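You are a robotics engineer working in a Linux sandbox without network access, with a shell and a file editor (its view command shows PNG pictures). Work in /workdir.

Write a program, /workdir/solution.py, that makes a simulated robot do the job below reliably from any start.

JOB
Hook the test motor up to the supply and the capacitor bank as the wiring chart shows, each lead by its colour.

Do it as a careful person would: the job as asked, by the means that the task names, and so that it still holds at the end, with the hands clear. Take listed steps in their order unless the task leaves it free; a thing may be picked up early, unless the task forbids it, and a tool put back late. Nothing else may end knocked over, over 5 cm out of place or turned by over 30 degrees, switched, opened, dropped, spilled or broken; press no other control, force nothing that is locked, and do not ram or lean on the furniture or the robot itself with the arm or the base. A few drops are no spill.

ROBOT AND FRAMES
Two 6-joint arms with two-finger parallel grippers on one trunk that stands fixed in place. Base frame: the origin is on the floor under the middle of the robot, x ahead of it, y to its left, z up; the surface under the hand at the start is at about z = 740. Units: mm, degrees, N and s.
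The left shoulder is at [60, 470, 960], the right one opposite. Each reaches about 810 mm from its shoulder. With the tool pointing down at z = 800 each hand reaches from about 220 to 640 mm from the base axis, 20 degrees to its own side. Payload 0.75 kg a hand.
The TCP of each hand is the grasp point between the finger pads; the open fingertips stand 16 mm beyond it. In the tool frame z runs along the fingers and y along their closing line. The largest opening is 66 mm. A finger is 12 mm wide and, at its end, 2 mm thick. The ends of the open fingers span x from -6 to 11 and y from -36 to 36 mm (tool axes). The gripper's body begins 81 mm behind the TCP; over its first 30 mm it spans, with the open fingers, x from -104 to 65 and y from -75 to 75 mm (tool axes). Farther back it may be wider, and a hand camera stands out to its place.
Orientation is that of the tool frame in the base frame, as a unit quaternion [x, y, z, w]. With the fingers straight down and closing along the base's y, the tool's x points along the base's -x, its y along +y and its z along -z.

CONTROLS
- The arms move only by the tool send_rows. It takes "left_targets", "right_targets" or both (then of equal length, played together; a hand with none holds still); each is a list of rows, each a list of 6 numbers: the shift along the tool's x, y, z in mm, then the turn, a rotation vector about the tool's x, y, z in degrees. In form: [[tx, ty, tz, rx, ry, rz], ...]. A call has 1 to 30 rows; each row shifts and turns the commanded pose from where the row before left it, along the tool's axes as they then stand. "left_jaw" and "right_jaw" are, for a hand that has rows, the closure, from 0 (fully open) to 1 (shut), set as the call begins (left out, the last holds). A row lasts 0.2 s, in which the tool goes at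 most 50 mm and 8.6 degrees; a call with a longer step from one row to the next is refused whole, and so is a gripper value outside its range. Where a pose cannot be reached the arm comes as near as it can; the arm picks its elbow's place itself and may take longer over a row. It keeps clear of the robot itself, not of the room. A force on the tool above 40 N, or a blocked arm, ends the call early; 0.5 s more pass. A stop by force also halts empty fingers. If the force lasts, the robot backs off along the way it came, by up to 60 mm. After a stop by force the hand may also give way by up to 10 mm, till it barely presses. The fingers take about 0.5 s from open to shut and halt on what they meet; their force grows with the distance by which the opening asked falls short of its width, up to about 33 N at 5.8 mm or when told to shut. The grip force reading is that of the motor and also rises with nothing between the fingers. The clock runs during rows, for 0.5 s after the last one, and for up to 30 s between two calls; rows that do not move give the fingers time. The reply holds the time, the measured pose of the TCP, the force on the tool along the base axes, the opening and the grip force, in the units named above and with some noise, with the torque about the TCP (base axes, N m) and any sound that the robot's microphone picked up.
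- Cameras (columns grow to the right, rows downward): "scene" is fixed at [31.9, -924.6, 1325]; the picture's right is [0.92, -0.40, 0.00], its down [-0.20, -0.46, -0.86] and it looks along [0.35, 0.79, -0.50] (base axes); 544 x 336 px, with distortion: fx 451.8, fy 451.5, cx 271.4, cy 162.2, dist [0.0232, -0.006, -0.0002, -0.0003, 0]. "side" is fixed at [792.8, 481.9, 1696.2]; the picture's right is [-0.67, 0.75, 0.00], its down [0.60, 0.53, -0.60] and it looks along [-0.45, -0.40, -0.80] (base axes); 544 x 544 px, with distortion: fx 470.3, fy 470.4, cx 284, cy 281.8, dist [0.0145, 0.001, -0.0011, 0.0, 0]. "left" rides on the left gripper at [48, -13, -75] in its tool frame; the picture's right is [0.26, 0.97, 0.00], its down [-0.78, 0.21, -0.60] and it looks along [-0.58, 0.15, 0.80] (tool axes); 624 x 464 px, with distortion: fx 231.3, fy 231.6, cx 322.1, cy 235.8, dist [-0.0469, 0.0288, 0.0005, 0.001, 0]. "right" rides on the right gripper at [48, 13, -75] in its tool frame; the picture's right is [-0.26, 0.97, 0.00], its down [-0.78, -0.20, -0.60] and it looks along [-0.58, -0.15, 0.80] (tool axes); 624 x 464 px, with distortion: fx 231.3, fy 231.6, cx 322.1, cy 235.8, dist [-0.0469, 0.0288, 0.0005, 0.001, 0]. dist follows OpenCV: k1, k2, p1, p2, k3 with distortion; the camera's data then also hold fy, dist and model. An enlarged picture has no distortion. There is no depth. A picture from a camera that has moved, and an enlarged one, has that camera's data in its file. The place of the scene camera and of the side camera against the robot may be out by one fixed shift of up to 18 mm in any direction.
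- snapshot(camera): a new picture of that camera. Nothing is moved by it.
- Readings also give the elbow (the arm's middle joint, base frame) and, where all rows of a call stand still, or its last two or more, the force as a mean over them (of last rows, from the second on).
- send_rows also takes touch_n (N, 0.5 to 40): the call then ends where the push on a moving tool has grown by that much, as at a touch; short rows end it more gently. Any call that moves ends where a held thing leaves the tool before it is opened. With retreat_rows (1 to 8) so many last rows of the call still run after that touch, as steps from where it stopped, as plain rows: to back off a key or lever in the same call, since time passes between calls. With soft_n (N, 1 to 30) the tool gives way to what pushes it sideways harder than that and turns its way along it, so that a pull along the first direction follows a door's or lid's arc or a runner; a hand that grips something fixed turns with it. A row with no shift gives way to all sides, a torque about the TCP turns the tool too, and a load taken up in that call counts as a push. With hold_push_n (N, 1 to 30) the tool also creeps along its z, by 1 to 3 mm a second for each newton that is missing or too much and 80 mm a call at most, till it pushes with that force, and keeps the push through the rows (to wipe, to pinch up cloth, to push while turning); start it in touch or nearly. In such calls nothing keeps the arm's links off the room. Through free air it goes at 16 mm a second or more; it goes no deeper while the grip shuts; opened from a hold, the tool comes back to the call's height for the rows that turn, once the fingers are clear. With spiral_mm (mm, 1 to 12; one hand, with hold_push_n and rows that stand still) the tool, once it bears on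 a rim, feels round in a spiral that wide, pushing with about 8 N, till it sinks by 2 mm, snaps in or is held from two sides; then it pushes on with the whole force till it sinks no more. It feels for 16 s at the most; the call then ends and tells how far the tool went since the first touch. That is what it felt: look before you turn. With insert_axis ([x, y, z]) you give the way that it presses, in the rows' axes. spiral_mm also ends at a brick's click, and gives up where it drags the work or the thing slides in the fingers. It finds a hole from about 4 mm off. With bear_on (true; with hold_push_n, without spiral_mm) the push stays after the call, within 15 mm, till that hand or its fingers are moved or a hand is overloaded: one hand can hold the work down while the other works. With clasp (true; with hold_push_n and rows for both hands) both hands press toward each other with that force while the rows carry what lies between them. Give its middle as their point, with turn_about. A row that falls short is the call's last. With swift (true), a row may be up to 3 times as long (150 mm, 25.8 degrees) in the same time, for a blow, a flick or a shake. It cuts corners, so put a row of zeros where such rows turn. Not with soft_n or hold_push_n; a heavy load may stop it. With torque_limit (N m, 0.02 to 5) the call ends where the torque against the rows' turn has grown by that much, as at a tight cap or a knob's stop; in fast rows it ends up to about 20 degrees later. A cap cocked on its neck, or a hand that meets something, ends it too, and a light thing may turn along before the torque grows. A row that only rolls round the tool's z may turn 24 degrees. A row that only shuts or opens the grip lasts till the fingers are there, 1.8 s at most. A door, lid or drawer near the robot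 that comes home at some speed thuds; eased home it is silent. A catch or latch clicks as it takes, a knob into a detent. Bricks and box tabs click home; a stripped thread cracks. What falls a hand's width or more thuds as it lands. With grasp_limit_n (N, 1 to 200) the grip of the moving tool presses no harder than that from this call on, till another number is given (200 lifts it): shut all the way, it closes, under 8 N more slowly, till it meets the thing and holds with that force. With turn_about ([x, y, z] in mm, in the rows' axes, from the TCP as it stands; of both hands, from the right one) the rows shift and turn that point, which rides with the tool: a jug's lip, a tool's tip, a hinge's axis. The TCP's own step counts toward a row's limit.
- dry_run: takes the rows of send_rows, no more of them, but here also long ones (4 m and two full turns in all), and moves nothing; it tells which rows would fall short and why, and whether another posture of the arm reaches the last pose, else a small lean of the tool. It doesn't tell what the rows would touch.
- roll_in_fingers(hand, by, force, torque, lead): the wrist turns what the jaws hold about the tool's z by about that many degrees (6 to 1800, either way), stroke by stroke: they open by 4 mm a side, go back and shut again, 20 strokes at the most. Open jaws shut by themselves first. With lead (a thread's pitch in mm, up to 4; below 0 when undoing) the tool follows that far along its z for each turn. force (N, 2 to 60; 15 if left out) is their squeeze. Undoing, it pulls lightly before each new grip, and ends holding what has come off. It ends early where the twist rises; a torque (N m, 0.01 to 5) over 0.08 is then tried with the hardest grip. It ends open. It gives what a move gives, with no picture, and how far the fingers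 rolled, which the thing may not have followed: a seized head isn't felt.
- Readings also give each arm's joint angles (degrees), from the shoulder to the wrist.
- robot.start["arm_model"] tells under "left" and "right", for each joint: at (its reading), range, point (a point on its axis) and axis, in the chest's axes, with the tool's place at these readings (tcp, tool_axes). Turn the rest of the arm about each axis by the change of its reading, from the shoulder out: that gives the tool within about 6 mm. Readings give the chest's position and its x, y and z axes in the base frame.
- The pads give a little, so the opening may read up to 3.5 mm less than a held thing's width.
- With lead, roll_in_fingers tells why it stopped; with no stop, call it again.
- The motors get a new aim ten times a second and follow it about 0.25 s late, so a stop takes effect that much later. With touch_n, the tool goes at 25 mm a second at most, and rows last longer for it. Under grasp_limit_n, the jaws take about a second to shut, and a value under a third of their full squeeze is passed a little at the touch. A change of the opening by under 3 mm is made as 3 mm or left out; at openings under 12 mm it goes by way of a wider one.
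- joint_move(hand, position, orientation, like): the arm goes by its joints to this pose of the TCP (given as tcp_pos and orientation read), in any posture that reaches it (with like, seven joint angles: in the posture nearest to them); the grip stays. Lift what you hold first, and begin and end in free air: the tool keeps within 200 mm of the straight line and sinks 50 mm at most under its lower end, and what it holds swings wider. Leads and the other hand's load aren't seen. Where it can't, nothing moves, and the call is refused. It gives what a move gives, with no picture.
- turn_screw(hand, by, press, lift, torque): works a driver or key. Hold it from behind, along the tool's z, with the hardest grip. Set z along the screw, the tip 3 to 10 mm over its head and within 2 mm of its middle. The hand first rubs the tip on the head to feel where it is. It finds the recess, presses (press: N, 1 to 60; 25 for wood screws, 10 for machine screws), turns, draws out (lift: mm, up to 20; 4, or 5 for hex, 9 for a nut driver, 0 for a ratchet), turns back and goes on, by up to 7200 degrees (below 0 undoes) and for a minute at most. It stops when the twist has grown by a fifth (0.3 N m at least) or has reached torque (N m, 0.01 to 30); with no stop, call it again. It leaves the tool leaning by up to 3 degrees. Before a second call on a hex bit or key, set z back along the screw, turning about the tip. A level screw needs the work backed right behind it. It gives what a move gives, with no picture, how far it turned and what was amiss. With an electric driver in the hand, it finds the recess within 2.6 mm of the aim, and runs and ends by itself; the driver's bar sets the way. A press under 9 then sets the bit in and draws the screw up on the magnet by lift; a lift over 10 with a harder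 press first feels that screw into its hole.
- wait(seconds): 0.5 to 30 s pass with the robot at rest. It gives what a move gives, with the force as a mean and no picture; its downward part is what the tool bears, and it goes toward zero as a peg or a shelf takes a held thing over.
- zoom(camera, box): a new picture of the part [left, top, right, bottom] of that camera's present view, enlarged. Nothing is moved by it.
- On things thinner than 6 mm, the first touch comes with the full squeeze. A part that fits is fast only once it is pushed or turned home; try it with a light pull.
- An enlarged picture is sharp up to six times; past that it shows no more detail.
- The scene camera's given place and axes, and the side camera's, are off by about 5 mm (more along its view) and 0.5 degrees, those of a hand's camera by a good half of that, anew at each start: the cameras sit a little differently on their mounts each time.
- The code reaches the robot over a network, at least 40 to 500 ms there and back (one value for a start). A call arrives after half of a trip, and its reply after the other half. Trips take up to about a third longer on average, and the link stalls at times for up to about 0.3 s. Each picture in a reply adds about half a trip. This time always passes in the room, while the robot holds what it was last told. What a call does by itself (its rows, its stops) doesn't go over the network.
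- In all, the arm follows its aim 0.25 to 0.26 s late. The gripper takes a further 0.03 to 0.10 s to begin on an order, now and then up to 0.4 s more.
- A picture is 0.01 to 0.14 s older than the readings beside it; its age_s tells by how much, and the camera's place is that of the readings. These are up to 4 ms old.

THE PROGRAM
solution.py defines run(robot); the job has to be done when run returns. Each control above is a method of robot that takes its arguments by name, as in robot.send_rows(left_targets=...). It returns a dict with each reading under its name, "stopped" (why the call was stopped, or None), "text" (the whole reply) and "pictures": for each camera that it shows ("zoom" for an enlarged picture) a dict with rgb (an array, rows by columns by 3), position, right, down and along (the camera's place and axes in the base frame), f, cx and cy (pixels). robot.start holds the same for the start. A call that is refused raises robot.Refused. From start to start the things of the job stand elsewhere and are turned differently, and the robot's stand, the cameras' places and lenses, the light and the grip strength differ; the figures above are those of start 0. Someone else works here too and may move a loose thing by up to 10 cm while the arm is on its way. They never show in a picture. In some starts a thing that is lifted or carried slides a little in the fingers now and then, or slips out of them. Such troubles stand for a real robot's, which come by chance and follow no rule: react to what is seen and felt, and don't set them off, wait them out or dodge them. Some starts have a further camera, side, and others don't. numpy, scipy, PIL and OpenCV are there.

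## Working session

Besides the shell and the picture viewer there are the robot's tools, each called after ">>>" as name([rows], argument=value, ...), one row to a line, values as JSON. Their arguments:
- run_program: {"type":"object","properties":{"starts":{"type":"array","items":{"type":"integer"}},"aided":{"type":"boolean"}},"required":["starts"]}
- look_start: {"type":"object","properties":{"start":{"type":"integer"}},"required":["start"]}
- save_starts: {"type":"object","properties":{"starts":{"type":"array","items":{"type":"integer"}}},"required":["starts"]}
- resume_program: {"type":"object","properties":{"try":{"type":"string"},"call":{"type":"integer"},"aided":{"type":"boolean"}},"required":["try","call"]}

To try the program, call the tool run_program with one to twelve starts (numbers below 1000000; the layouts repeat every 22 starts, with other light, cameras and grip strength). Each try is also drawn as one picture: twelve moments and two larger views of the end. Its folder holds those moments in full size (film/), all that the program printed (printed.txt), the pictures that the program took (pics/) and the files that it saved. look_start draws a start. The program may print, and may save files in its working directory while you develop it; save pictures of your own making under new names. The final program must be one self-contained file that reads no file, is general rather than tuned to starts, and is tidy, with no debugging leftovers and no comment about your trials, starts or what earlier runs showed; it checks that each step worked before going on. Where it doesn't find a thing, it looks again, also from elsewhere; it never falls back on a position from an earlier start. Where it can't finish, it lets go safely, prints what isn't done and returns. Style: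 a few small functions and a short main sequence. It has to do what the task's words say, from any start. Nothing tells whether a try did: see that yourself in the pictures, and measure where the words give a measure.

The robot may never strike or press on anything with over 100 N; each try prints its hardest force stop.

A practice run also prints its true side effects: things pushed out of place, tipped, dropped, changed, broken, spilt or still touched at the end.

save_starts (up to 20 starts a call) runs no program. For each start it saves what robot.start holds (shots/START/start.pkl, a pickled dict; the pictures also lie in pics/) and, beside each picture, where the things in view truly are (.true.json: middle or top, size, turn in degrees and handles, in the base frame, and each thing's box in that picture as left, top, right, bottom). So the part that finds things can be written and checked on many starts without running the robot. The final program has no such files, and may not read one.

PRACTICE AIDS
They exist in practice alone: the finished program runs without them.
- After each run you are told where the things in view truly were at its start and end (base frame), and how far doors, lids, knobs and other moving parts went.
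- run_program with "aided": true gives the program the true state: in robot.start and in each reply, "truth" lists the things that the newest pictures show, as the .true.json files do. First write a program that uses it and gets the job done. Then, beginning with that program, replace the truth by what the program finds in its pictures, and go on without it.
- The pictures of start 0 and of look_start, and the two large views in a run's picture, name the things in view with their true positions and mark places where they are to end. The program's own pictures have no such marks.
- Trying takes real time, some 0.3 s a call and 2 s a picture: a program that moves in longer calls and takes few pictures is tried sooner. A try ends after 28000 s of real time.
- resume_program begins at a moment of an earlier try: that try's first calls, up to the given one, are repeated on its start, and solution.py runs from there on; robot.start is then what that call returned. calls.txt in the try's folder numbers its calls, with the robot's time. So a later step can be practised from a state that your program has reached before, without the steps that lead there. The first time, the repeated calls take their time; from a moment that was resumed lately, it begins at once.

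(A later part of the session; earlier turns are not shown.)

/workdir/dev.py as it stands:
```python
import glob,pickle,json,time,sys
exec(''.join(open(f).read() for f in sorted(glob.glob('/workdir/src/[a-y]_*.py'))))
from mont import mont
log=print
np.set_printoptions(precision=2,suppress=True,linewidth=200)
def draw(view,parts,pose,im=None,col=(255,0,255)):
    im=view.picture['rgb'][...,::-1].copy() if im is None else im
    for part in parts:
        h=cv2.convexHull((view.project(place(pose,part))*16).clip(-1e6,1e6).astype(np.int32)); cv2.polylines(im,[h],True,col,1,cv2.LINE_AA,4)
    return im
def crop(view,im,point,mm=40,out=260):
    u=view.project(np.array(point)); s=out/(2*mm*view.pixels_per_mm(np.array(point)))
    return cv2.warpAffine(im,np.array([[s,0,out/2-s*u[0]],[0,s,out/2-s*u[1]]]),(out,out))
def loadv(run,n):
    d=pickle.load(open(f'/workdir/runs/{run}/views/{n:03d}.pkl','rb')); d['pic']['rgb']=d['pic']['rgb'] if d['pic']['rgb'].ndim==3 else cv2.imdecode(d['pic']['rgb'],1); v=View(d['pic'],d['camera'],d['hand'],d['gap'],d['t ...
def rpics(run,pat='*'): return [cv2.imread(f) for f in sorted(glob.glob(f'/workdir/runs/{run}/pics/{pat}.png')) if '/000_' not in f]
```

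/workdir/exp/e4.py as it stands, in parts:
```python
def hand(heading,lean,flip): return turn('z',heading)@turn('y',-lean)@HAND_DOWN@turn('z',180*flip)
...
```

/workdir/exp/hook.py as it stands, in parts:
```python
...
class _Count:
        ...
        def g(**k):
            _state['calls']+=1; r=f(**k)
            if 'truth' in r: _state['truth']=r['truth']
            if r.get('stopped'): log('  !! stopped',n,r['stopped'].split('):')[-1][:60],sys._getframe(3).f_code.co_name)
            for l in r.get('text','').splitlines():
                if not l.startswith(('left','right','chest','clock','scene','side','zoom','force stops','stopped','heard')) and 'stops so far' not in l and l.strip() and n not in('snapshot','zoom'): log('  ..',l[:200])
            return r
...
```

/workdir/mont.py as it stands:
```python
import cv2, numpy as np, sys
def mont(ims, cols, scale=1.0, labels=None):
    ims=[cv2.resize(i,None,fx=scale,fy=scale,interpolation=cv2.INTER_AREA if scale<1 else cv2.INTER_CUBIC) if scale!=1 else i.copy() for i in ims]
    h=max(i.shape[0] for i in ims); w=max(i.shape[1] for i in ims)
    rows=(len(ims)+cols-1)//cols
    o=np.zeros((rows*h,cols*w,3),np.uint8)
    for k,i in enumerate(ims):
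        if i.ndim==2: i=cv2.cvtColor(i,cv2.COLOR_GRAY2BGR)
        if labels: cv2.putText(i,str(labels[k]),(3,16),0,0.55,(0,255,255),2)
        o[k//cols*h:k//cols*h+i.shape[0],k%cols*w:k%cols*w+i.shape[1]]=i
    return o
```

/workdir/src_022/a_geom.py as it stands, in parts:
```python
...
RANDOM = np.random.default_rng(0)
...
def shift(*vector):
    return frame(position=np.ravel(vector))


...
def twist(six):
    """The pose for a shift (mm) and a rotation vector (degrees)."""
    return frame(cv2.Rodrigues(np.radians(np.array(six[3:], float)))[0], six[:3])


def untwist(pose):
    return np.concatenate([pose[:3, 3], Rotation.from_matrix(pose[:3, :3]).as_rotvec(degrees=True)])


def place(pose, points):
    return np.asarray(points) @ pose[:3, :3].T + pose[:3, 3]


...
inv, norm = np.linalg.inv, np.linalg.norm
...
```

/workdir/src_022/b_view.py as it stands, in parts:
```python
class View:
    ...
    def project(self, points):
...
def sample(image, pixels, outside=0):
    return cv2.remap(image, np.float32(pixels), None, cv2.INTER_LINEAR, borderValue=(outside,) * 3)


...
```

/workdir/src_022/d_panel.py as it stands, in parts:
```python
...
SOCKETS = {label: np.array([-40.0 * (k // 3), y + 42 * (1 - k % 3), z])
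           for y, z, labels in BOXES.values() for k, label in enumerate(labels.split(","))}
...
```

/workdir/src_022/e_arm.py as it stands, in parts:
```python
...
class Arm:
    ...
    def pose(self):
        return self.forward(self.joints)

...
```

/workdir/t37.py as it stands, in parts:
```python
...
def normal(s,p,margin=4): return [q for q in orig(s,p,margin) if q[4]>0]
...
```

View /workdir/v/a.png

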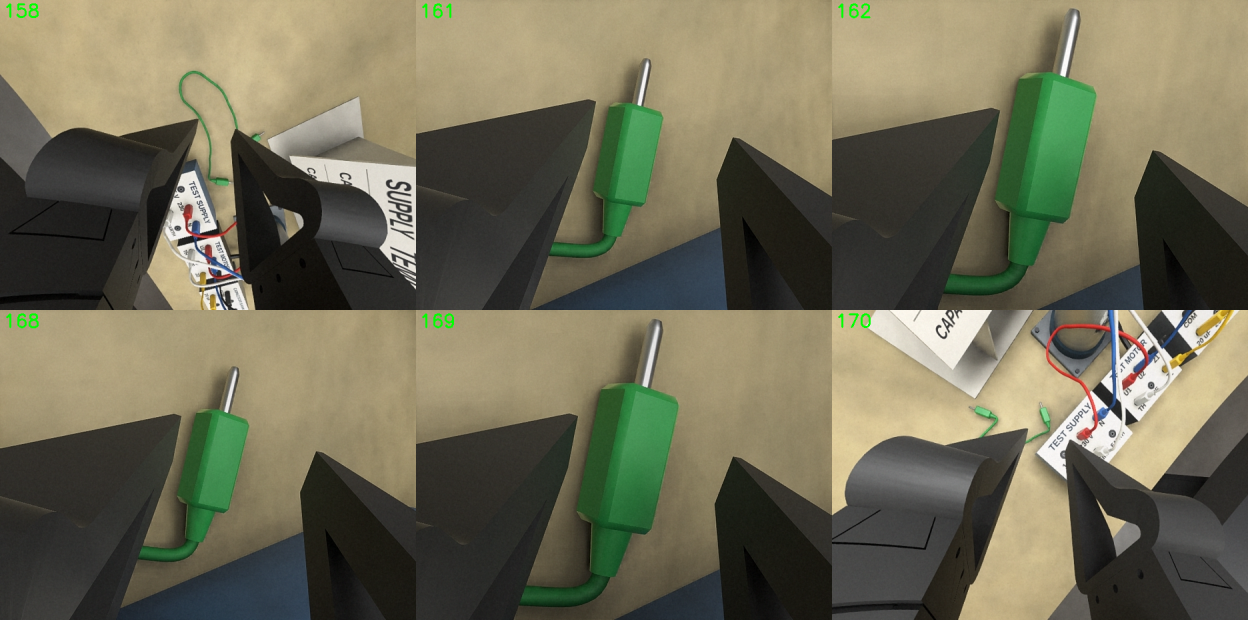

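```bash
cd /workdir && cat t51.py && python3 t51.py 022 | cut -c1-170
```

```text
import re,sys,glob,pickle,numpy as np
from dev import *
def vec(l,k=0): return np.array(re.findall(r'\[(.*?)\]',l)[k].replace(',',' ').split(),float)
R=sys.argv[1]; rows=[]
for f in sorted(glob.glob(f'runs/{R}_*/log.txt')):
    run=f[5:-8]; D=lambda n:pickle.load(open(f'runs/{run}/views/{n:03d}.pkl','rb'))
    last=sorted(glob.glob(f'runs/{run}/views/*.pkl'))[-1]; d=pickle.load(open(last,'rb')); P=d['panel']
    U=[np.array(x['centre']) for g in sorted(glob.glob(f'runs/{run}/views/*.pkl'))[::-1][:40] for x in (pickle.load(open(g,'rb'))['truth'] or []) if 'plug' in x['name'] and norm(np.array(x['centre'])-place(P,(0,0,7)))<9]
    U=np.median(U,0)-(0,0,7); print(run,U,P[:3,3]); row=None; end=''
    for l in list(open(f))+['CHECKPOINT x']:
        if l.startswith(('CHECK','  held')) and row: print(row+end); row=None
        if l.startswith('CHECK'): col=l.split()[1]
        if l.startswith('  carry'): s=l[8:l.index('[')].strip(); yaw=float(l.split()[-2])
        if l.startswith('  held'): h=vec(l); hn=int(l.split()[1]); q=float(l.split()[-2])
        if l.startswith('  aim'): off=vec(l)
        if l.startswith('  upstream'): up=vec(l)
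        if l.startswith('  over'):
            o=vec(l); t=float(l.split()[-1]); d=D(hn); pose=d['hand']@d['meant']@twist(h); bel=place(pose,(0,0,7))-place(d['panel'],SOCKETS[s])-off
            T=[x for x in d['truth'] if x['name']==col+' test plug']; T=min(T,key=lambda x:norm(np.array(x['centre'])-pose[:3,3])) if T else None
            if T: e=(turn('z',yaw)@turn('y',180))[:3,:3].T@(np.array(T['centre'])-U-SOCKETS[s]-bel); tr=f"e{e[0]:5.1f}{e[1]:5.1f}{e[2]:5.1f} t{T.get('tilt',-1):3d}/{np.degrees(np.arccos(-pose[2,2])):2.0f}"
            else: tr=' '*24
            row=f'{col[:3]} {s:5}{yaw:4.0f} v{hn:<3} h{h[0]:5.1f}{h[2]:5.1f}{h[4]:4.0f} q{q:.1f} {tr} |u{up[0]:5.1f}{up[1]:5.1f} o{o[0]:5.1f}{o[1]:5.1f}'; end=''
        if l.startswith('  felt'): o=vec(l); row+=f' |f{o[0]:5.1f}{o[1]:5.1f}{o[2]:5.1f}{float(l.split("]")[-1].split()[0])-t:3.0f}s'+(' SNAP'*('snap' in l))
        if l.startswith('  press'): o=vec(l); end=f' |p{l.split()[1]:>4}{o[0]:5.1f}{o[1]:5.1f}{o[2]:5.1f}'+(' SNAP' if 'snap' in l else '')
022_start25 [ 401. -100.  788.] [403.25 -99.42 786.58]
bla Z1    -60 v55  h -0.9  0.7  -6 q1.6 e  1.5 -0.5 -0.8 t  1/ 2 |u  3.0  0.1 o  2.4 -0.0 |f-14.0  0.6  1.5 19s
bla Z1    -60 v59  h -0.9  0.6  -3 q1.6 e  1.7 -0.9 -0.5 t  5/ 2 |u  1.2  0.0 o -2.6 -0.8 |f-13.5  0.4  0.9 19s
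bla Z1    -60 v63  h -0.9  0.5  -5 q1.6 e  1.5 -0.7 -0.3 t  0/ 1 |u  4.2  0.1 o  5.0  0.3 |f -3.2  2.1  9.6  6s |p  20 -1.0  2.1 15.1 SNAP
bla COM     0 v67  h -2.2  1.1   0 q1.8 e  3.3  0.4 -1.1 t  1/ 0 |u  1.4 -1.3 o -0.4 -0.8 |f -5.7  0.7 10.3 10s
bla COM     0 v71  h -2.3  1.1   5 q1.6 e  4.3  0.0 -0.3 t  1/ 2 |u  0.6 -0.5 o -2.8 -0.5 |f -4.8  0.2  8.2  3s |p  25 -3.9 -0.4 14.3 SNAP
blu U2    -20 v87  h  3.2 -1.2   1 q1.3 e  2.5  0.0 -0.2 t  0/ 1 |u  0.8 -1.8 o -0.4 -1.5 |f -3.5  0.3  8.8  4s |p  20 -3.3  0.0 13.6 SNAP
blu N       0 v91  h  1.9 -0.9  -0 q1.2 e  2.6 -0.5  0.3 t  7/ 6 |u  1.3  1.8 o -0.0  3.2 |f -3.5  1.0 13.9 10s SNAP
red U1    -10 v109 h -1.7  1.0  -2 q1.2 e  1.5 -0.4 -0.1 t  1/ 1 |u  1.0 -1.9 o -0.6 -1.4 |f -2.8  0.4  8.7  6s |p  20 -2.3 -0.2 13.6 SNAP
red 230 V   0 v113 h  2.5 -1.0   1 q1.4 e  1.0 -0.2 -0.3 t  1/ 0 |u  1.1  1.7 o -1.0  2.6 |f -1.8  1.4 14.7 10s SNAP
yel Z2    -40 v185 h -0.0 -0.2  -1 q1.3                          |u  2.3  1.3 o  1.2  4.4 |f -3.4  1.3 10.0  6s |p  32 -1.0  2.1 16.1 SNAP
yel 20 uF   0 v189 h -3.1  2.5  -0 q1.2                          |u  1.3 -1.4 o  0.6 -1.1 |f -2.1  0.4  8.2  4s |p  25 -1.5  0.0 14.2 SNAP
gre PE    -10 v209 h -1.4 -0.9   8 q1.2 e  1.6 -0.2  0.1 t  2/ 1 |u  0.8 -1.7 o -0.9 -3.3 |f -4.4  0.5  7.4  8s |p  33 -2.5 -0.3 14.9 SNAP
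gre EARTH -20 v213 h -0.7  0.6  12 q1.6 e  1.7 -0.6 -0.1 t  2/ 1 |u  1.7  1.5 o -0.0  3.4 |f -2.0  1.4 14.1 12s SNAP
whi TH    -20 v253 h  0.3 -0.6   4 q1.2 e  0.8 -0.3  0.5 t  2/ 1 |u  0.6 -1.8 o -1.0 -1.4 |f -1.8  0.5  9.1  4s |p  20 -1.6  0.5 13.6 SNAP
whi TEMP  -20 v257 h  1.8  0.1  -4 q1.6 e -0.0 -0.6  0.0 t  2/ 0 |u  1.7  1.3 o  0.8  1.5 |f -8.6  0.1  1.8 18s
whi TEMP  -20 v261 h  2.0 -0.8   4 q1.3 e  0.4 -0.3  0.3 t  2/ 0 |u  0.7  0.5 o -4.0 -1.4 |f -4.8 -4.2  4.1 18s
whi TEMP  -20 v265 h  1.3 -0.4  -1 q1.1 e  4.4 -1.0 -2.9 t 23/ 5 |u  2.4  1.8 o  2.5  2.2 |f -4.7 -2.8 10.5 14s
whi TEMP  -20 v269 h  0.3 -4.3   2 q1.0 e  5.3 -0.7 -1.6 t 37/ 3 |u  0.0  0.0 o -1.5  0.6 |f-10.4 -6.0 13.5 19s
whi TH    -20 v280 h -1.2 -0.9  -2 q1.2 e  0.4 -0.9  0.5 t  2/ 1 |u  0.7 -1.8 o -0.6 -3.5 |f -1.3  0.7 12.4 19s |p  14 -1.3  0.9 13.9 SNAP
whi TEMP  -20 v284 h  0.8 -0.5  -4 q1.6 e  0.3 -0.2  0.6 t  2/ 1 |u  1.7  1.3 o  0.5  1.0 |f -0.8  1.3 13.9 11s SNAP
gre PE      0 v297 h -2.7 -0.6  -0 q1.2 e  0.8 -0.2  0.6 t  0/ 1 |u  1.1 -1.6 o -0.7 -2.1 |f -2.1  0.5 13.6 13s SNAP
gre PE      0 v309 h -1.2 -0.3   1 q1.1 e  1.1 -0.2  0.3 t  1/ 1 |u  1.1 -1.7 o  0.6 -4.2 |f -2.3  0.4 13.5 11s SNAP
gre EARTH  20 v313 h -0.6 -1.5  -1 q0.9 e  3.6  0.0  0.3 t  1/ 0 |u  0.7  1.8 o -0.6  2.3 |f -3.5  0.2 10.0 19s |p  20 -3.2  0.8 14.1 SNAP
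gre PE      0 v326 h -2.4 -1.1   0 q1.2 e  0.4 -0.2  0.0 t  1/ 1 |u  1.1 -1.6 o -1.0 -2.3 |f -2.1  0.6 13.6 11s SNAP
gre EARTH  20 v330 h -0.0  0.8   1 q1.2 e  0.4 -0.3 -0.1 t  1/ 1 |u  0.7  1.8 o -0.5  1.4 |f -1.2  0.5 10.1 18s |p  20 -1.2  1.0 14.5 SNAP
022_start31 [351.  50. 788.] [352.7   49.47 788.11]
red U1     20 v34  h -1.6 -0.5  -0 q0.9 e  2.0 -0.3 -0.6 t  0/ 1 |u  1.7 -1.7 o  0.1 -1.1 |f -3.4 -0.8  9.3  4s |p  20 -3.5 -1.3 14.3 SNAP
red 230 V  10 v38  h  0.5 -0.5   8 q1.4 e  1.8 -0.6 -0.6 t  2/ 0 |u  0.7  1.3 o -1.0  1.5 |f -2.3  0.2 13.5 12s SNAP
blu U2     10 v57  h -0.4 -0.7  -2 q1.2 e  3.6 -0.1  0.1 t  1/ 3 |u  1.4 -1.8 o -0.6 -2.4 |f -1.8 -4.9  0.5 18s
blu U2     10 v61  h  1.7 -1.0   2 q1.1 e  1.3  0.5 -0.1 t  1/ 2 |u  0.6 -0.7 o -3.3 -0.8 |f -3.1 -0.3  9.8  7s |p  20 -3.0 -0.7 14.1 SNAP
blu N      10 v65  h  2.3 -1.7   0 q1.4 e  2.5 -0.4 -0.6 t  1/ 1 |u  0.8  1.5 o -1.2  2.1 |f -2.5 -0.1 15.1 12s SNAP
bla Z1     10 v87  h  0.1  2.2   0 q1.5 e  2.2 -0.0 -0.7 t  2/ 2 |u  0.9  1.9 o -0.0  1.5 |f -5.7 -6.2  1.2 18s
bla Z1     10 v91  h -0.5  2.2   1 q1.5 e  2.9 -1.1 -0.5 t  0/ 1 |u  0.4  0.8 o -2.9  1.5 |f -2.2 -0.3 11.2  8s |p  20 -2.3  0.1 15.3 SNAP
bla COM     0 v95  h -2.8 -1.0  -4 q1.4 e  0.8 -0.6  0.1 t  2/ 0 |u  1.1 -1.7 o -0.1 -1.1 |f -2.3  0.0  9.1  4s |p  20 -2.3 -0.6 13.8 SNAP
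whi TH     50 v136 h -0.1  2.1   2 q1.0 e -0.6 -0.2 -0.4 t  2/ 8 |u  2.6 -0.7 o  1.2 -0.0 |f -7.3 -0.6  6.1 19s
whi TH     50 v140 h -2.2  1.2   7 q1.0 e  1.4  0.1  0.2 t 14/ 3 |u  1.0 -0.2 o -1.9 -0.5 |f -8.4  2.1  6.4 18s
whi TH     40 v151 h  0.7  0.4  -2 q1.0 e  0.2 -0.8 -0.5 t  3/ 1 |u  2.1 -1.2 o  2.2 -1.8 |f -2.6 -0.2  8.4  4s |p  29 -1.6 -1.5 14.3 SNAP
whi TEMP  -70 v155 h -1.2  3.0   6 q0.8 e -0.4  0.2 -0.4 t 18/ 5 |u  1.3 -1.0 o -1.0 -1.3 |f  1.4 -5.3  9.3 18s
whi TEMP  -70 v159 h -2.9  1.5   1 q0.8 e  4.2 -1.4 -2.1 t 54/ 5 |u  0.6 -0.4 o -1.8  0.9 |f -3.7 -3.4 16.0 14s
whi TH     50 v174 h -0.3 -0.6  -3 q0.9 e -0.2 -0.2 -0.8 t  1/10 |u  2.6 -0.6 o  1.0  0.6 |f -3.8  2.2  3.8 19s
whi TH     50 v178 h -0.2 -0.4  -3 q0.6 e  0.7 -0.1 -1.6 t  7/17 |u  1.0 -0.3 o -2.6 -0.9 |f -2.9 -1.0  9.2 11s |p  32 -0.9 -2.0 14.5 SNAP
whi TEMP   40 v182 h  1.8  1.7  -1 q1.6 e -0.6  0.2 -0.6 t  2/ 1 |u  0.2  1.2 o -1.3  1.7 |f -0.7 -0.8  9.9 18s |p  32 -0.7 -0.2 15.3 SNAP
gre PE     50 v213 h -1.7 -0.9   7 q1.4 e  1.9 -0.2 -0.2 t  2/ 0 |u  2.6 -0.6 o  0.3 -2.3 |f -4.4 -0.7  8.7  4s |p  25 -3.0 -1.4 13.8 SNAP
gre EARTH  60 v217 h -1.8 -0.9  -6 q1.2 e  0.3 -0.1 -0.7 t  1/ 0 |u -0.0  1.1 o -1.2  1.3 |f -1.1 -1.2 11.9 18s |p  14 -0.9 -0.9 15.5 SNAP
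yel Z2     30 v239 h  1.7  0.9  -1 q1.5                          |u  0.3  1.8 o -0.7 -0.6 |f -1.9 -0.4 10.8 18s |p  20 -1.9 -0.3 14.5 SNAP
yel 20 uF -50 v243 h -0.1  3.3  -3 q1.0                          |u  0.0 -1.4 o -1.7 -2.1 |f -4.5 -2.6  1.3 18s
yel 20 uF -50 v247 h -1.1  3.5  -2 q1.1                          |u  0.0 -0.6 o -2.4 -0.2 |f -8.7 -2.3  1.8 18s
yel 20 uF -50 v251 h  0.8  2.6   2 q1.1                          |u  0.0 -1.9 o  0.3 -2.7 |f -6.8 -7.4  0.3 18s
yel 20 uF -50 v255 h  1.0  2.5   4 q1.2                          |u  0.0  0.0 o -1.1 -0.1 |f-11.4 -1.1  2.2 18s
yel Z2      0 v288 h -6.0  6.3   3 q1.3                          |u  1.0  1.9 o -0.5  1.5 |f -1.0  0.2  9.5  3s |p  20 -0.9  0.3 14.6 SNAP
yel 20 uF   0 v292 h -1.9  2.0  -4 q1.1                          |u  1.0 -1.7 o -0.1 -0.5 |f -2.5  0.1  8.8  8s |p  20 -2.7 -0.4 14.0 SNAP
022_start37 [451.   0. 788.] [445.99   6.31 787.84]
red U1     10 v35  h  0.5  0.3  -0 q1.4 e  1.4  0.3 -0.2 t  1/ 1 |u  1.8 -1.7 o  0.4 -1.2 |f -3.3 -0.1 10.2  8s |p  20 -3.1 -0.5 14.4 SNAP
red 230 V   0 v39  h  1.8  0.8   3 q1.3 e  1.4 -0.7 -0.3 t  2/ 1 |u  1.5  1.5 o -0.1  1.7 |f -2.4  0.9  9.2 16s |p  20 -0.8  1.3 15.5 SNAP
bla Z1    -10 v62  h  1.0 -0.2  -1 q1.4 e  1.4  0.2  0.1 t  1/ 1 |u  1.7  1.7 o  0.6  2.4 |f -2.5  0.6  8.6  7s |p  20 -1.8  0.7 15.7 SNAP
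bla COM     0 v66  h -0.0 -0.2   3 q1.6 e  0.7  0.3  0.1 t  2/ 1 |u  1.5 -1.6 o  1.0 -1.8 |f -3.0 -0.3  8.8  4s |p  20 -2.2 -0.5 13.6 SNAP
blu U2      0 v87  h  2.6 -2.4  -1 q1.3 e  2.2  0.5 -0.0 t  2/ 1 |u  1.5 -1.8 o  0.1 -1.6 |f -3.5 -0.0  9.8  7s |p  20 -3.4 -0.5 14.3 SNAP
blu N      10 v91  h  1.1  0.2  -4 q1.3 e  2.1 -0.2 -0.1 t  3/ 1 |u  1.2  1.7 o -0.3  1.4 |f -2.6  0.6 14.7 12s SNAP
whi TH     10 v117 h  0.3 -0.1   2 q1.2 e  0.7 -0.2 -0.4 t  3/ 0 |u  1.6 -1.8 o  0.4 -1.9 |f -3.1 -0.1  8.7  5s |p  29 -2.1 -1.0 14.3 SNAP
whi TEMP    0 v121 h  2.6  2.0   0 q1.5 e  0.4 -0.8  0.4 t  2/ 1 |u  1.3  1.4 o  0.4  1.5 |f -1.7  0.6  8.9  7s |p  33  0.8  0.7 17.0 SNAP
yel Z2      0 v148 h  0.7 -2.4  -5 q1.0                          |u  1.3  1.9 o -1.5  0.4 |f -3.6 -6.2  1.6 19s
yel Z2      0 v152 h  0.5 -2.4  -4 q1.1                          |u  0.5  0.8 o -2.8  1.7 |f -0.6  1.0  7.5 10s |p  20 -0.2  1.1 15.1 SNAP
yel 20 uF   0 v156 h -0.6  1.7   3 q1.4                          |u  1.2 -1.6 o -0.4 -1.7 |f -2.5 -0.0  9.1  3s |p  20 -2.0 -0.7 14.1 SNAP
gre PE      0 v269 h  3.3  0.3  10 q1.4 e  4.7  0.6  0.6 t 13/ 1 |u  1.2 -1.8 o -0.5 -2.1 |f  0.6 -3.1  7.1 16s
gre PE      0 v310 h  0.9  0.2   7 q1.2 e -0.3  0.1  1.6 t 16/ 3 |u  1.3 -1.9 o -0.4 -1.8 |f -4.3 -0.0  3.1 12s
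gre PE      0 v314 h -0.2  1.1   1 q1.3 e  1.3  0.8  1.6 t  8/ 8 |u  0.5 -0.8 o -3.3 -1.1 |f -5.3 -2.8  0.6 18s
gre PE      0 v318 h  0.4 -1.7  -0 q1.0 e  2.0  0.1  3.0 t 17/ 2 |u  1.8 -2.6 o  2.7 -2.9 |f  1.6 -5.2 -0.5 18s
gre PE      0 v322 h  0.7 -0.4   3 q1.0 e  1.9  0.5  1.1 t 27/ 8 |u  0.0  0.0 o -1.7  1.0 |f -2.5 -0.6  0.7 18s
gre PE      0 v332 h -0.8  0.2   7 q1.2 e -0.1 -0.4  0.8 t  2/ 0 |u  1.3 -1.9 o  0.1 -1.7 |f -1.9 -0.1  8.6  4s |p  20 -1.9 -0.5 13.3 SNAP
gre EARTH  10 v336 h  0.8  0.6  -0 q1.4 e  1.8  0.1  0.4 t  0/ 1 |u  1.0  1.7 o -1.1  2.2 |f -1.3  0.7 13.9  9s SNAP
022_start48 [501. -50. 788.] [506.9  -43.63 788.69]
red U1      0 v47  h -0.4 -0.7  -2 q1.1 e  1.8  0.1  1.2 t  0/ 3 |u  1.7 -1.8 o -0.2 -1.2 |f -3.2 -0.3  8.6  8s |p  25 -3.0 -1.0 12.4 SNAP
red 230 V   0 v51  h -1.6  0.7  -1 q1.2 e  1.0 -0.3 -0.6 t  4/ 1 |u  1.7  1.6 o -0.1  2.0 |f -2.5  0.6  9.2  3s |p  20 -1.4  1.0 15.0 SNAP
blu U2     10 v96  h -0.6 -0.1  -0 q1.1 e  1.8 -0.2 -0.2 t  1/ 1 |u  2.0 -1.4 o  1.2 -2.9 |f -2.2 -0.3 11.9 11s |p  14 -1.9 -0.5 13.2 SNAP
blu N       0 v100 h -2.9 -1.0   0 q1.2 e  2.5 -1.0  0.1 t  3/ 1 |u  1.6  1.7 o  0.4  2.7 |f -4.4  0.9  9.7 18s |p  14 -4.0  1.0 14.6 SNAP
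yel Z2    -30 v129 h -1.0  1.1   4 q1.3                          |u  2.2  1.3 o  0.4 -0.1 |f -2.6  0.7 10.0  3s |p  20 -1.5  1.3 15.0 SNAP
yel 20 uF   0 v133 h -2.6  0.2   4 q1.0                          |u  1.7 -1.4 o -0.3 -1.2 |f -2.9  0.1  9.0  4s |p  25 -2.2 -0.7 13.4 SNAP
gre PE    -20 v160 h -2.8 -0.5  -6 q1.2 e  2.2 -0.3 -0.1 t  0/ 1 |u  1.1 -1.9 o -0.7 -2.8 |f -3.2  0.5  7.6  8s |p  20 -3.5 -0.4 13.6 SNAP
gre EARTH   0 v164 h  0.4  1.0   4 q1.3 e  3.5 -0.7 -0.2 t  8/ 0 |u  1.5  1.7 o -0.0  1.3 |f -8.4 -0.0  6.8 15s
gre EARTH   0 v168 h  3.2 -5.4   3 q0.9 e  2.8 -0.9  1.8 t 31/ 1 |u  0.6  0.7 o -2.3  1.0 |f -6.7 -0.3  6.8 11s
gre PE    -10 v182 h -2.9  0.0  -1 q1.1 e  1.3 -0.5 -0.2 t  2/ 1 |u  1.3 -1.9 o  0.2 -2.2 |f -3.5 -0.2  8.6  4s |p  29 -2.8 -1.2 13.6 SNAP
gre EARTH   0 v186 h -2.0  0.4   2 q1.4 e  2.8 -0.1 -0.2 t  1/ 7 |u  1.4  1.7 o  0.3  0.5 |f -0.3 -2.8  3.0 18s
gre EARTH   0 v190 h  1.3 -3.9  -3 q1.1 e  1.7 -0.2  2.9 t 20/ 3 |u  0.6  0.7 o -3.0  1.1 |f-11.8 -3.7  4.9 14s
gre PE    -10 v202 h -3.8 -0.7  -0 q1.2 e  1.4 -0.1  0.1 t  1/ 2 |u  1.3 -1.9 o -0.6 -3.5 |f -3.7 -0.4  8.0  6s |p  29 -3.0 -1.1 13.6 SNAP
gre EARTH   0 v206 h -0.9  1.0  -3 q1.3 e  1.1 -0.5 -0.6 t  0/ 1 |u  1.5  1.7 o  0.7  2.6 |f -2.7  0.2  9.4  5s |p  20 -2.0  0.7 14.4 SNAP
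whi TH      0 v270 h -6.0  1.0  -2 q1.2 e -0.4 -0.8  0.4 t  2/ 2 |u  1.6 -1.8 o -0.9 -2.1 |f -2.2  0.1  7.2  3s |p  20 -0.0 -0.7 13.8 SNAP
whi TEMP    0 v274 h -3.0  3.2  -3 q1.4 e -0.8 -0.3 -0.0 t  2/ 1 |u  1.5  1.6 o -0.4  0.8 |f -0.9  0.2  7.9  5s |p  25  0.6  0.7 14.6 SNAP
```

```bash
cd /workdir && cat > mkheld.py <<'E'
# dataset of held views with truth
import re
from dev import *
def vec(l,k=0): return np.array(re.findall(r'\[(.*?)\]',l)[k].replace(',',' ').split(),float)
out=[]
for f in sorted(glob.glob('runs/02[2-9]_*/log.txt')+glob.glob('runs/03*/log.txt')):
    run=f[5:-8]; D=lambda n:pickle.load(open(f'runs/{run}/views/{n:03d}.pkl','rb'))
    fs=sorted(glob.glob(f'runs/{run}/views/*.pkl'))
    if not fs: continue
    d=pickle.load(open(fs[-1],'rb')); P=d['panel']
    U=[np.array(x['centre']) for g in fs[::-1][:40] for x in (pickle.load(open(g,'rb'))['truth'] or []) if 'plug' in x['name'] and norm(np.array(x['centre'])-place(P,(0,0,7)))<9]
    if not U: continue
    U=np.median(U,0)-(0,0,7); L=list(open(f))
    for i,l in enumerate(L):
        if l.startswith('  held'):
            n=int(l.split()[1]); d=D(n); col=d['loc']['colour']; h=vec(l); pose=d['hand']@d['meant']@twist(h)
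            T=[x for x in d['truth'] if x['name']==col+' test plug']
            r=dict(run=run,n=n,colour=col,old=h,q=float(l.split()[-2]),tilt=None,centre=None)
            if T:
                T=min(T,key=lambda x:norm(np.array(x['centre'])-pose[:3,3])); r['tilt']=T['tilt']
                if L[i+1].startswith('  aim'):
                    s=min(SOCKETS,key=lambda s:norm((place(P,SOCKETS[s])-pose[:3,3])[:2]))
                    r['centre']=np.array(T['centre'])-U-SOCKETS[s]+place(d['panel'],SOCKETS[s])+vec(L[i+1])
            out.append(r)
pickle.dump(out,open('held.pkl','wb')); print(len(out),sum(r['centre'] is not None for r in out))
E
python3 mkheld.py; cat > t58.py <<'E'
from dev import *
ims=[]
for a in sys.argv[1:]:
    if '_' in a: run=a.replace('_','_start'); continue
    v=loadv(run,int(a)); im=v.picture['rgb'][...,::-1].copy(); g=v.hand@v.d['meant']
    im=np.uint8(255*(im/255.)**.7); h,w=im.shape[:2]; u=int(v.project(g[:3,3])[0]); im=im[:,max(u-120,0):][:,:240].copy()
    cv2.putText(im,run[9:]+':'+a,(5,25),0,0.8,(0,255,0),2); ims.append(cv2.resize(im,(206,400),interpolation=cv2.INTER_AREA))
cv2.imwrite('v/a.png',mont(ims,6))
E
python3 t58.py 022_25 261 265 269 67 022_31 140 155 022_37 269 310 318 022_48 164 168 190
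```

```text
302 149
```

View /workdir/v/a.png

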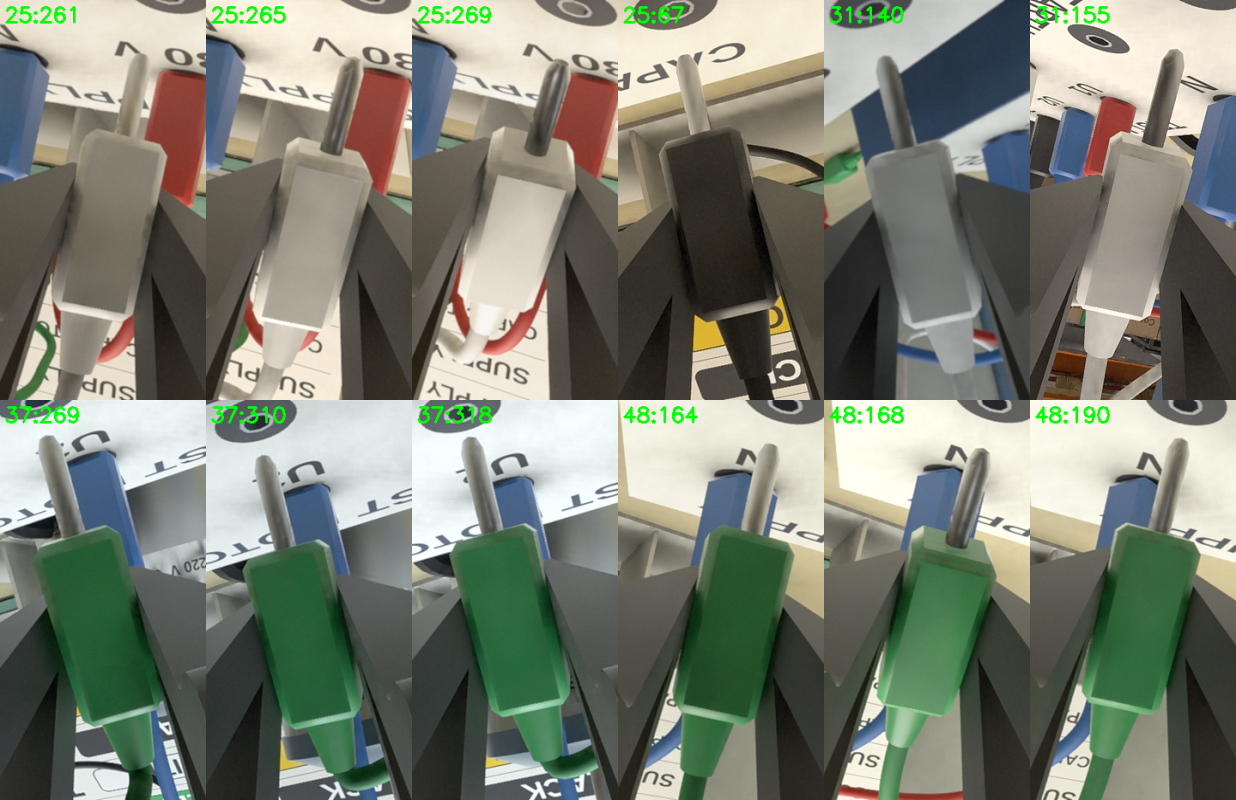

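```bash
cd /workdir && cat > t60.py <<'E'
from dev import *
from multiprocessing import Pool
log=lambda *a:None
def line(a,b,n): return np.linspace(a,b,n)
def creases(c=1.3,r=1.9,rb=(4.4,2.9),end=-24):
    w=6.5-c; h=14-c
    long=[line((6.5,w,-11),(6.5,w,11),10),line((w,6.5,-11),(w,6.5,11),10),line((0,r,18),(0,r,25),6),line((0,rb[0]-.35,-16.5),(0,rb[1]+.1,end+1),5)]
    long=np.vstack(long); long=np.vstack([long,long*(1,-1,1)])
    short=np.vstack([line((6.5,-4,s*h),(6.5,4,s*h),6) for s in(1,-1)]+[line((w,-4,s*14),(w,4,s*14),6) for s in(1,-1)]+[line((0,-.4,28),(0,.4,28),6),line((2.6,-1,end),(2.6,1,end),3)])
    return long,short
def fit_new(view,meant,E=creases(),sat=0.012,spread=(2.5,1,4,1.0,14,1.0),rounds=8,count=1500,prior=0.004):
    S=6; z,y=np.meshgrid(np.arange(-36,42,1/S),np.arange(-16,16,1/S),indexing='ij')
    flat=sample(view.tones,view.project(place(meant,np.stack([0*y+5,y,z],-1))))
    eye=place(inv(meant),view.camera[:3,3]); maps=[]
    for axis in(1,0):
        g=norm(ndimage.gaussian_filter(flat,(2.5,0.7,0) if axis else (0.7,2,0),order=(1-axis,axis,0)),axis=2)
        ridge=(g>=ndimage.maximum_filter1d(g,3,axis=axis))*(g/(g+sat))
        maps.append(np.float32(ridge))
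    spread=np.array(spread,float); x=RANDOM.normal(size=(4*count,6))
    for k in range(rounds):
        t=Rotation.from_rotvec(x[:,3:]*spread[3:],degrees=True).as_matrix(); score=-prior*(x**2).sum(1)
        sig=max(4*0.7**k,1.0)
        for pts,m in zip(E,maps):
            p=(pts+(0,0,3))@t.transpose(0,2,1)+(x[:,:3]*spread[:3]-(0,0,3))[:,None]-eye
            p=eye+p*((5-eye[0])/p[...,:1])
            score+=sample(cv2.GaussianBlur(m,(0,0),sig)*sig*2.5,(p[...,1:]+(16,36))*S).sum(1)/(len(E[0])+len(E[1]))
        best=np.argsort(-score)[:max(count//10>>k,10)]; top=x[best[0]]
        x=x[RANDOM.choice(best,count)]+RANDOM.normal(size=(count,6))*.5*.65**k*RANDOM.random((count,1)); x[0]=top
    return meant@shift(0,0,-3)@twist(top*spread)@shift(0,0,3),score[best[0]]
def one(a):
    r,kw=a; v=loadv(r['run'],r['n']); m=v.hand@v.d['meant']; p,q=fit_new(v,m,**kw); o=m@twist(r['old'])
    e=lambda p:(np.full(3,np.nan) if r['centre'] is None else p[:3,:3].T@(r['centre']-place(p,(0,0,7))))
    ang=lambda p:np.degrees(np.arccos(-p[2,2]))
    return dict(r,new=untwist(inv(m)@p),nq=q,e=e(p),eo=e(o),t=ang(p),to=ang(o))
def stats(R):
    for c in 'red blue green white black'.split():
        G=[r for r in R if r['colour']==c and r['centre'] is not None and r['tilt']<10]
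        print(c,len(G),*['%s %s +-%s'%(k,np.median([r[k] for r in G],0),np.std([r[k] for r in G],0)) for k in('e','eo')],'tilt rms %.1f %.1f'%tuple(np.sqrt(np.mean([(r[k]-r['tilt'])**2 for r in G])) for k in('t','to')))
if __name__=='__main__':
    H=pickle.load(open('held.pkl','rb')); t=time.time()
    R=Pool(2).map(one,[(r,{}) for r in H if r['centre'] is not None]); print(time.time()-t); pickle.dump(R,open('R.pkl','wb')); stats(R)
    for r in R:
        if r['tilt']>=10 or abs(r['t']-r['tilt'])>6 or abs(r['e'][0])>2.5: print(r['run'][-2:],r['n'],r['colour'],'true',r['tilt'],'new %.0f old %.0f'%(r['t'],r['to']),r['new'].round(1),'q%.2f'%r['nq'],r['e'].round(1))
E
OMP_NUM_THREADS=1 python3 t60.py
```

```text
8.954548120498657
red 16 e [ 1.25 -0.19 -0.38] +-[4.03 0.6  1.33] eo [ 1.44 -0.33 -0.26] +-[0.37 0.35 0.46] tilt rms 15.5 1.6
blue 18 e [ 0.22 -0.26 -0.01] +-[0.85 0.41 0.46] eo [ 2.07 -0.19 -0.1 ] +-[0.86 0.53 0.28] tilt rms 2.3 1.7
green 34 e [ 0.33 -0.29 -0.05] +-[3.1  0.49 1.4 ] eo [ 1.32 -0.23 -0.03] +-[0.87 0.32 0.43] tilt rms 14.2 1.9
white 26 e [-0.2  -0.38  0.15] +-[1.8  0.43 0.48] eo [ 0.19 -0.34  0.22] +-[0.44 0.36 0.55] tilt rms 1.3 3.2
black 20 e [ 0.93 -0.37 -0.11] +-[0.6  0.33 0.5 ] eo [ 1.57 -0.45 -0.32] +-[1.19 0.41 0.51] tilt rms 3.1 1.5
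25 85 blue true 1 new 9 old 0 [ 5.1  0.6 -1.7 -1.5 10.9  0.8] q0.58 [-0.6 -1.1  0.8]
25 111 red true 2 new 15 old 1 [  3.7   0.3   2.   -1.4 -14.5   0.5] q0.59 [ 1.5 -0.7 -2.9]
25 259 white true 10 new 9 old 8 [ 2.1  0.3 -0.7 -0.2  5.9  0.3] q0.64 [-0.1 -0.5 -0.5]
25 263 white true 22 new 22 old 2 [ 2.   0.3 -2.8  0.4 26.6  0.1] q0.59 [-0.3  0.1  0.2]
25 265 white true 23 new 21 old 5 [ 0.9  0.4 -2.8 -0.3 24.7  0. ] q0.63 [ 1.5 -0.4  0.6]
25 267 white true 42 new 4 old 6 [ 1.8  0.3 -3.5 -0.5  0.9 -0.6] q0.43 [ 4.  -0.8 -2.8]
25 269 white true 37 new 29 old 3 [ 1.8  0.1 -5.7 -1.4 34.1 -0.7] q0.48 [-0.3  0.2  0.5]
31 138 white true 16 new 17 old 2 [-2.  -0.3  1.5 -0.1 18.7  0.5] q0.61 [ 0.3  0.5 -0.1]
31 140 white true 14 new 13 old 3 [-2.3 -0.3  1.5  0.2 17.   0.2] q0.61 [0.3 0.  0.1]
31 153 white true 18 new 6 old 1 [-4.3 -0.6  3.2 -1.  16.2  0.6] q0.60 [ 0.9 -0.3 -0.2]
31 155 white true 18 new 8 old 5 [ 2.5 -0.8 -0.2 -0.4 18.1 -0.7] q0.57 [-6.4  0.4  1.3]
31 157 white true 45 new 23 old 9 [ 0.2 -0.9 -3.3 -1.8 28.3  0.5] q0.52 [-4.2 -0.3  2.1]
31 159 white true 54 new 39 old 5 [ 0.2 -0.7 -2.  -0.6 35.8 -0.2] q0.48 [-4.  -0.4  0.9]
31 161 white true 66 new 12 old 5 [ 1.9 -1.  -1.4  0.1 12.  -0.3] q0.45 [-1.1 -0.6 -1.1]
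31 163 white true 66 new 34 old 2 [-1.  -1.  -4.7  0.2 35.5  0.7] q0.44 [-3.   0.1  4.3]
31 176 white true 25 new 21 old 18 [-2.  -0.2 -2.3  0.5 16.7 -0.1] q0.64 [ 0.5 -0.  -0.5]
37 35 red true 1 new 9 old 1 [ 0.5 -0.4  0.9  0.4 -8.6 -0.8] q0.65 [ 2.3  0.5 -1.1]
37 37 red true 3 new 35 old 1 [ -4.7   0.2  -2.2   0.1 -33.4   0.4] q0.53 [12.   0.5 -3.4]
37 39 red true 2 new 33 old 1 [ -1.7  -0.3  -4.3  -1.3 -30.1  -1. ] q0.55 [10.4  0.4  0.5]
37 60 black true 1 new 10 old 0 [ 1.7  0.8 -0.7  0.4  8.2 -1. ] q0.60 [ 0.3 -0.3  0.5]
37 62 black true 1 new 8 old 1 [ 0.6  0.9 -0.9  0.2  6.3 -0.6] q0.61 [0.9 0.3 0.9]
37 91 blue true 3 new 2 old 1 [ 0.7  1.  -0.2 -0.2 -6.6  0.9] q0.61 [ 2.9 -0.3  0.1]
37 222 green true 52 new 3 old 3 [-2.6  1.4 -5.  -0.7  3.1  0.6] q0.45 [-14.6  -2.   17.8]
37 224 green true 52 new 2 old 7 [-1.2  0.4 -1.6  1.6 -0.4  0. ] q0.45 [-15.3  -0.4  15.5]
37 236 green true 88 new 27 old 4 [-0.4  0.5 -7.5  0.  27.2  0.9] q0.45 [ 7.9 -0.1  0.4]
37 238 green true 89 new 6 old 3 [-0.8  0.7 -1.3 -1.1  6.1  0.2] q0.47 [11.  -0.3 -9.1]
37 246 green true 75 new 18 old 2 [ 1.1 -0.9 -4.6  1.4 18.6  0. ] q0.42 [11.7  1.5 -2.3]
37 248 green true 75 new 2 old 4 [ 1.3  0.8 -4.4 -0.2  2.3 -0.6] q0.46 [11.7  0.2 -6.1]
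37 267 green true 15 new 5 old 2 [ 0.2  0.6 -0.4  0.8 10.9 -0.5] q0.52 [7.  0.3 2.3]
37 269 green true 13 new 13 old 1 [ 1.3 -0.2  0.1  1.3 21.9  0.7] q0.51 [4.8 0.5 2.4]
37 308 green true 12 new 11 old 4 [-0.3 -0.3  1.3 -0.1 18.4 -0.6] q0.68 [-0.6  0.2  0.8]
37 310 green true 16 new 16 old 3 [-0.  -0.3  1.3  0.4 19.1 -0.3] q0.64 [-1.   0.   0.6]
37 312 green true 10 new 10 old 3 [ 0.  -0.   1.9  0.2 17.3 -0.8] q0.67 [-1.2 -0.2  0.2]
37 316 green true 18 new 19 old 2 [ 0.  -0.1  1.3 -0.1 19.5  0.9] q0.67 [-0.6 -0.3 -0.1]
37 318 green true 17 new 17 old 2 [-0.1 -0.1  1.3 -0.3 19.3  0.4] q0.64 [ 0.2 -0.3  0.4]
37 320 green true 22 new 21 old 6 [-0.6 -0.2  1.1 -0.1 20.5  0.5] q0.68 [0.6 0.1 0.2]
37 322 green true 27 new 26 old 8 [-0.3 -0.1  1.1 -0.2 20.6 -0.7] q0.67 [0.4 0.1 0.4]
37 334 green true 0 new 23 old 1 [ -5.8   0.8  -0.9  -0.  -21.8  -0.5] q0.53 [10.5 -0.6 -2.3]
37 336 green true 0 new 28 old 1 [ -1.4  -0.7  -6.   -0.6 -26.6  -0.2] q0.56 [9.8 1.5 3.7]
48 45 red true 1 new 41 old 1 [ -2.8  -1.2  -5.4   0.4 -41.8  -0.1] q0.53 [11.3  1.6  0.2]
48 158 green true 1 new 9 old 1 [ -2.2   0.5  -0.    1.1 -14.9   0.3] q0.67 [ 1.8 -0.2 -1. ]
48 160 green true 0 new 49 old 1 [ -2.4  -0.4  -0.9  -0.5 -54.7  -0.1] q0.50 [ 6.8  0.6 -3.5]
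48 166 green true 30 new 29 old 1 [ 2.5  0.8 -2.1 -0.4 33.7  0.3] q0.66 [-0.5 -0.6 -0. ]
48 168 green true 31 new 30 old 1 [ 2.4  0.9 -2.1 -0.4 34.1  0.1] q0.64 [ 0.3 -0.1 -0.2]
48 170 green true 47 new 46 old 8 [ 2.   0.7 -3.8  0.1 48.9 -0. ] q0.58 [-0.1 -0.3 -0.7]
48 182 green true 2 new 37 old 1 [ -3.1  -1.   -3.7   1.2 -36.7  -0. ] q0.52 [7.4 1.1 0.5]
48 184 green true 13 new 14 old 12 [ 0.   0.8  0.2 -0.   9.4  0.5] q0.71 [-0.  -0.6 -0.3]
48 188 green true 17 new 16 old 3 [-0.2  0.8 -0.9 -0.4 18.   0. ] q0.66 [0.4 0.3 0.1]
48 190 green true 20 new 18 old 3 [ 0.1  0.7 -0.9 -0.5 17.8  0.1] q0.66 [0.3 0.2 0.3]
48 202 green true 1 new 44 old 2 [ -4.1   0.4  -4.4   0.5 -42.2   0.3] q0.51 [ 8.4  0.  -0.2]
48 270 white true 2 new 8 old 2 [ 1.9  1.3  1.6  0.1  7.8 -1.6] q0.57 [-9.3 -1.6 -1.4]
```

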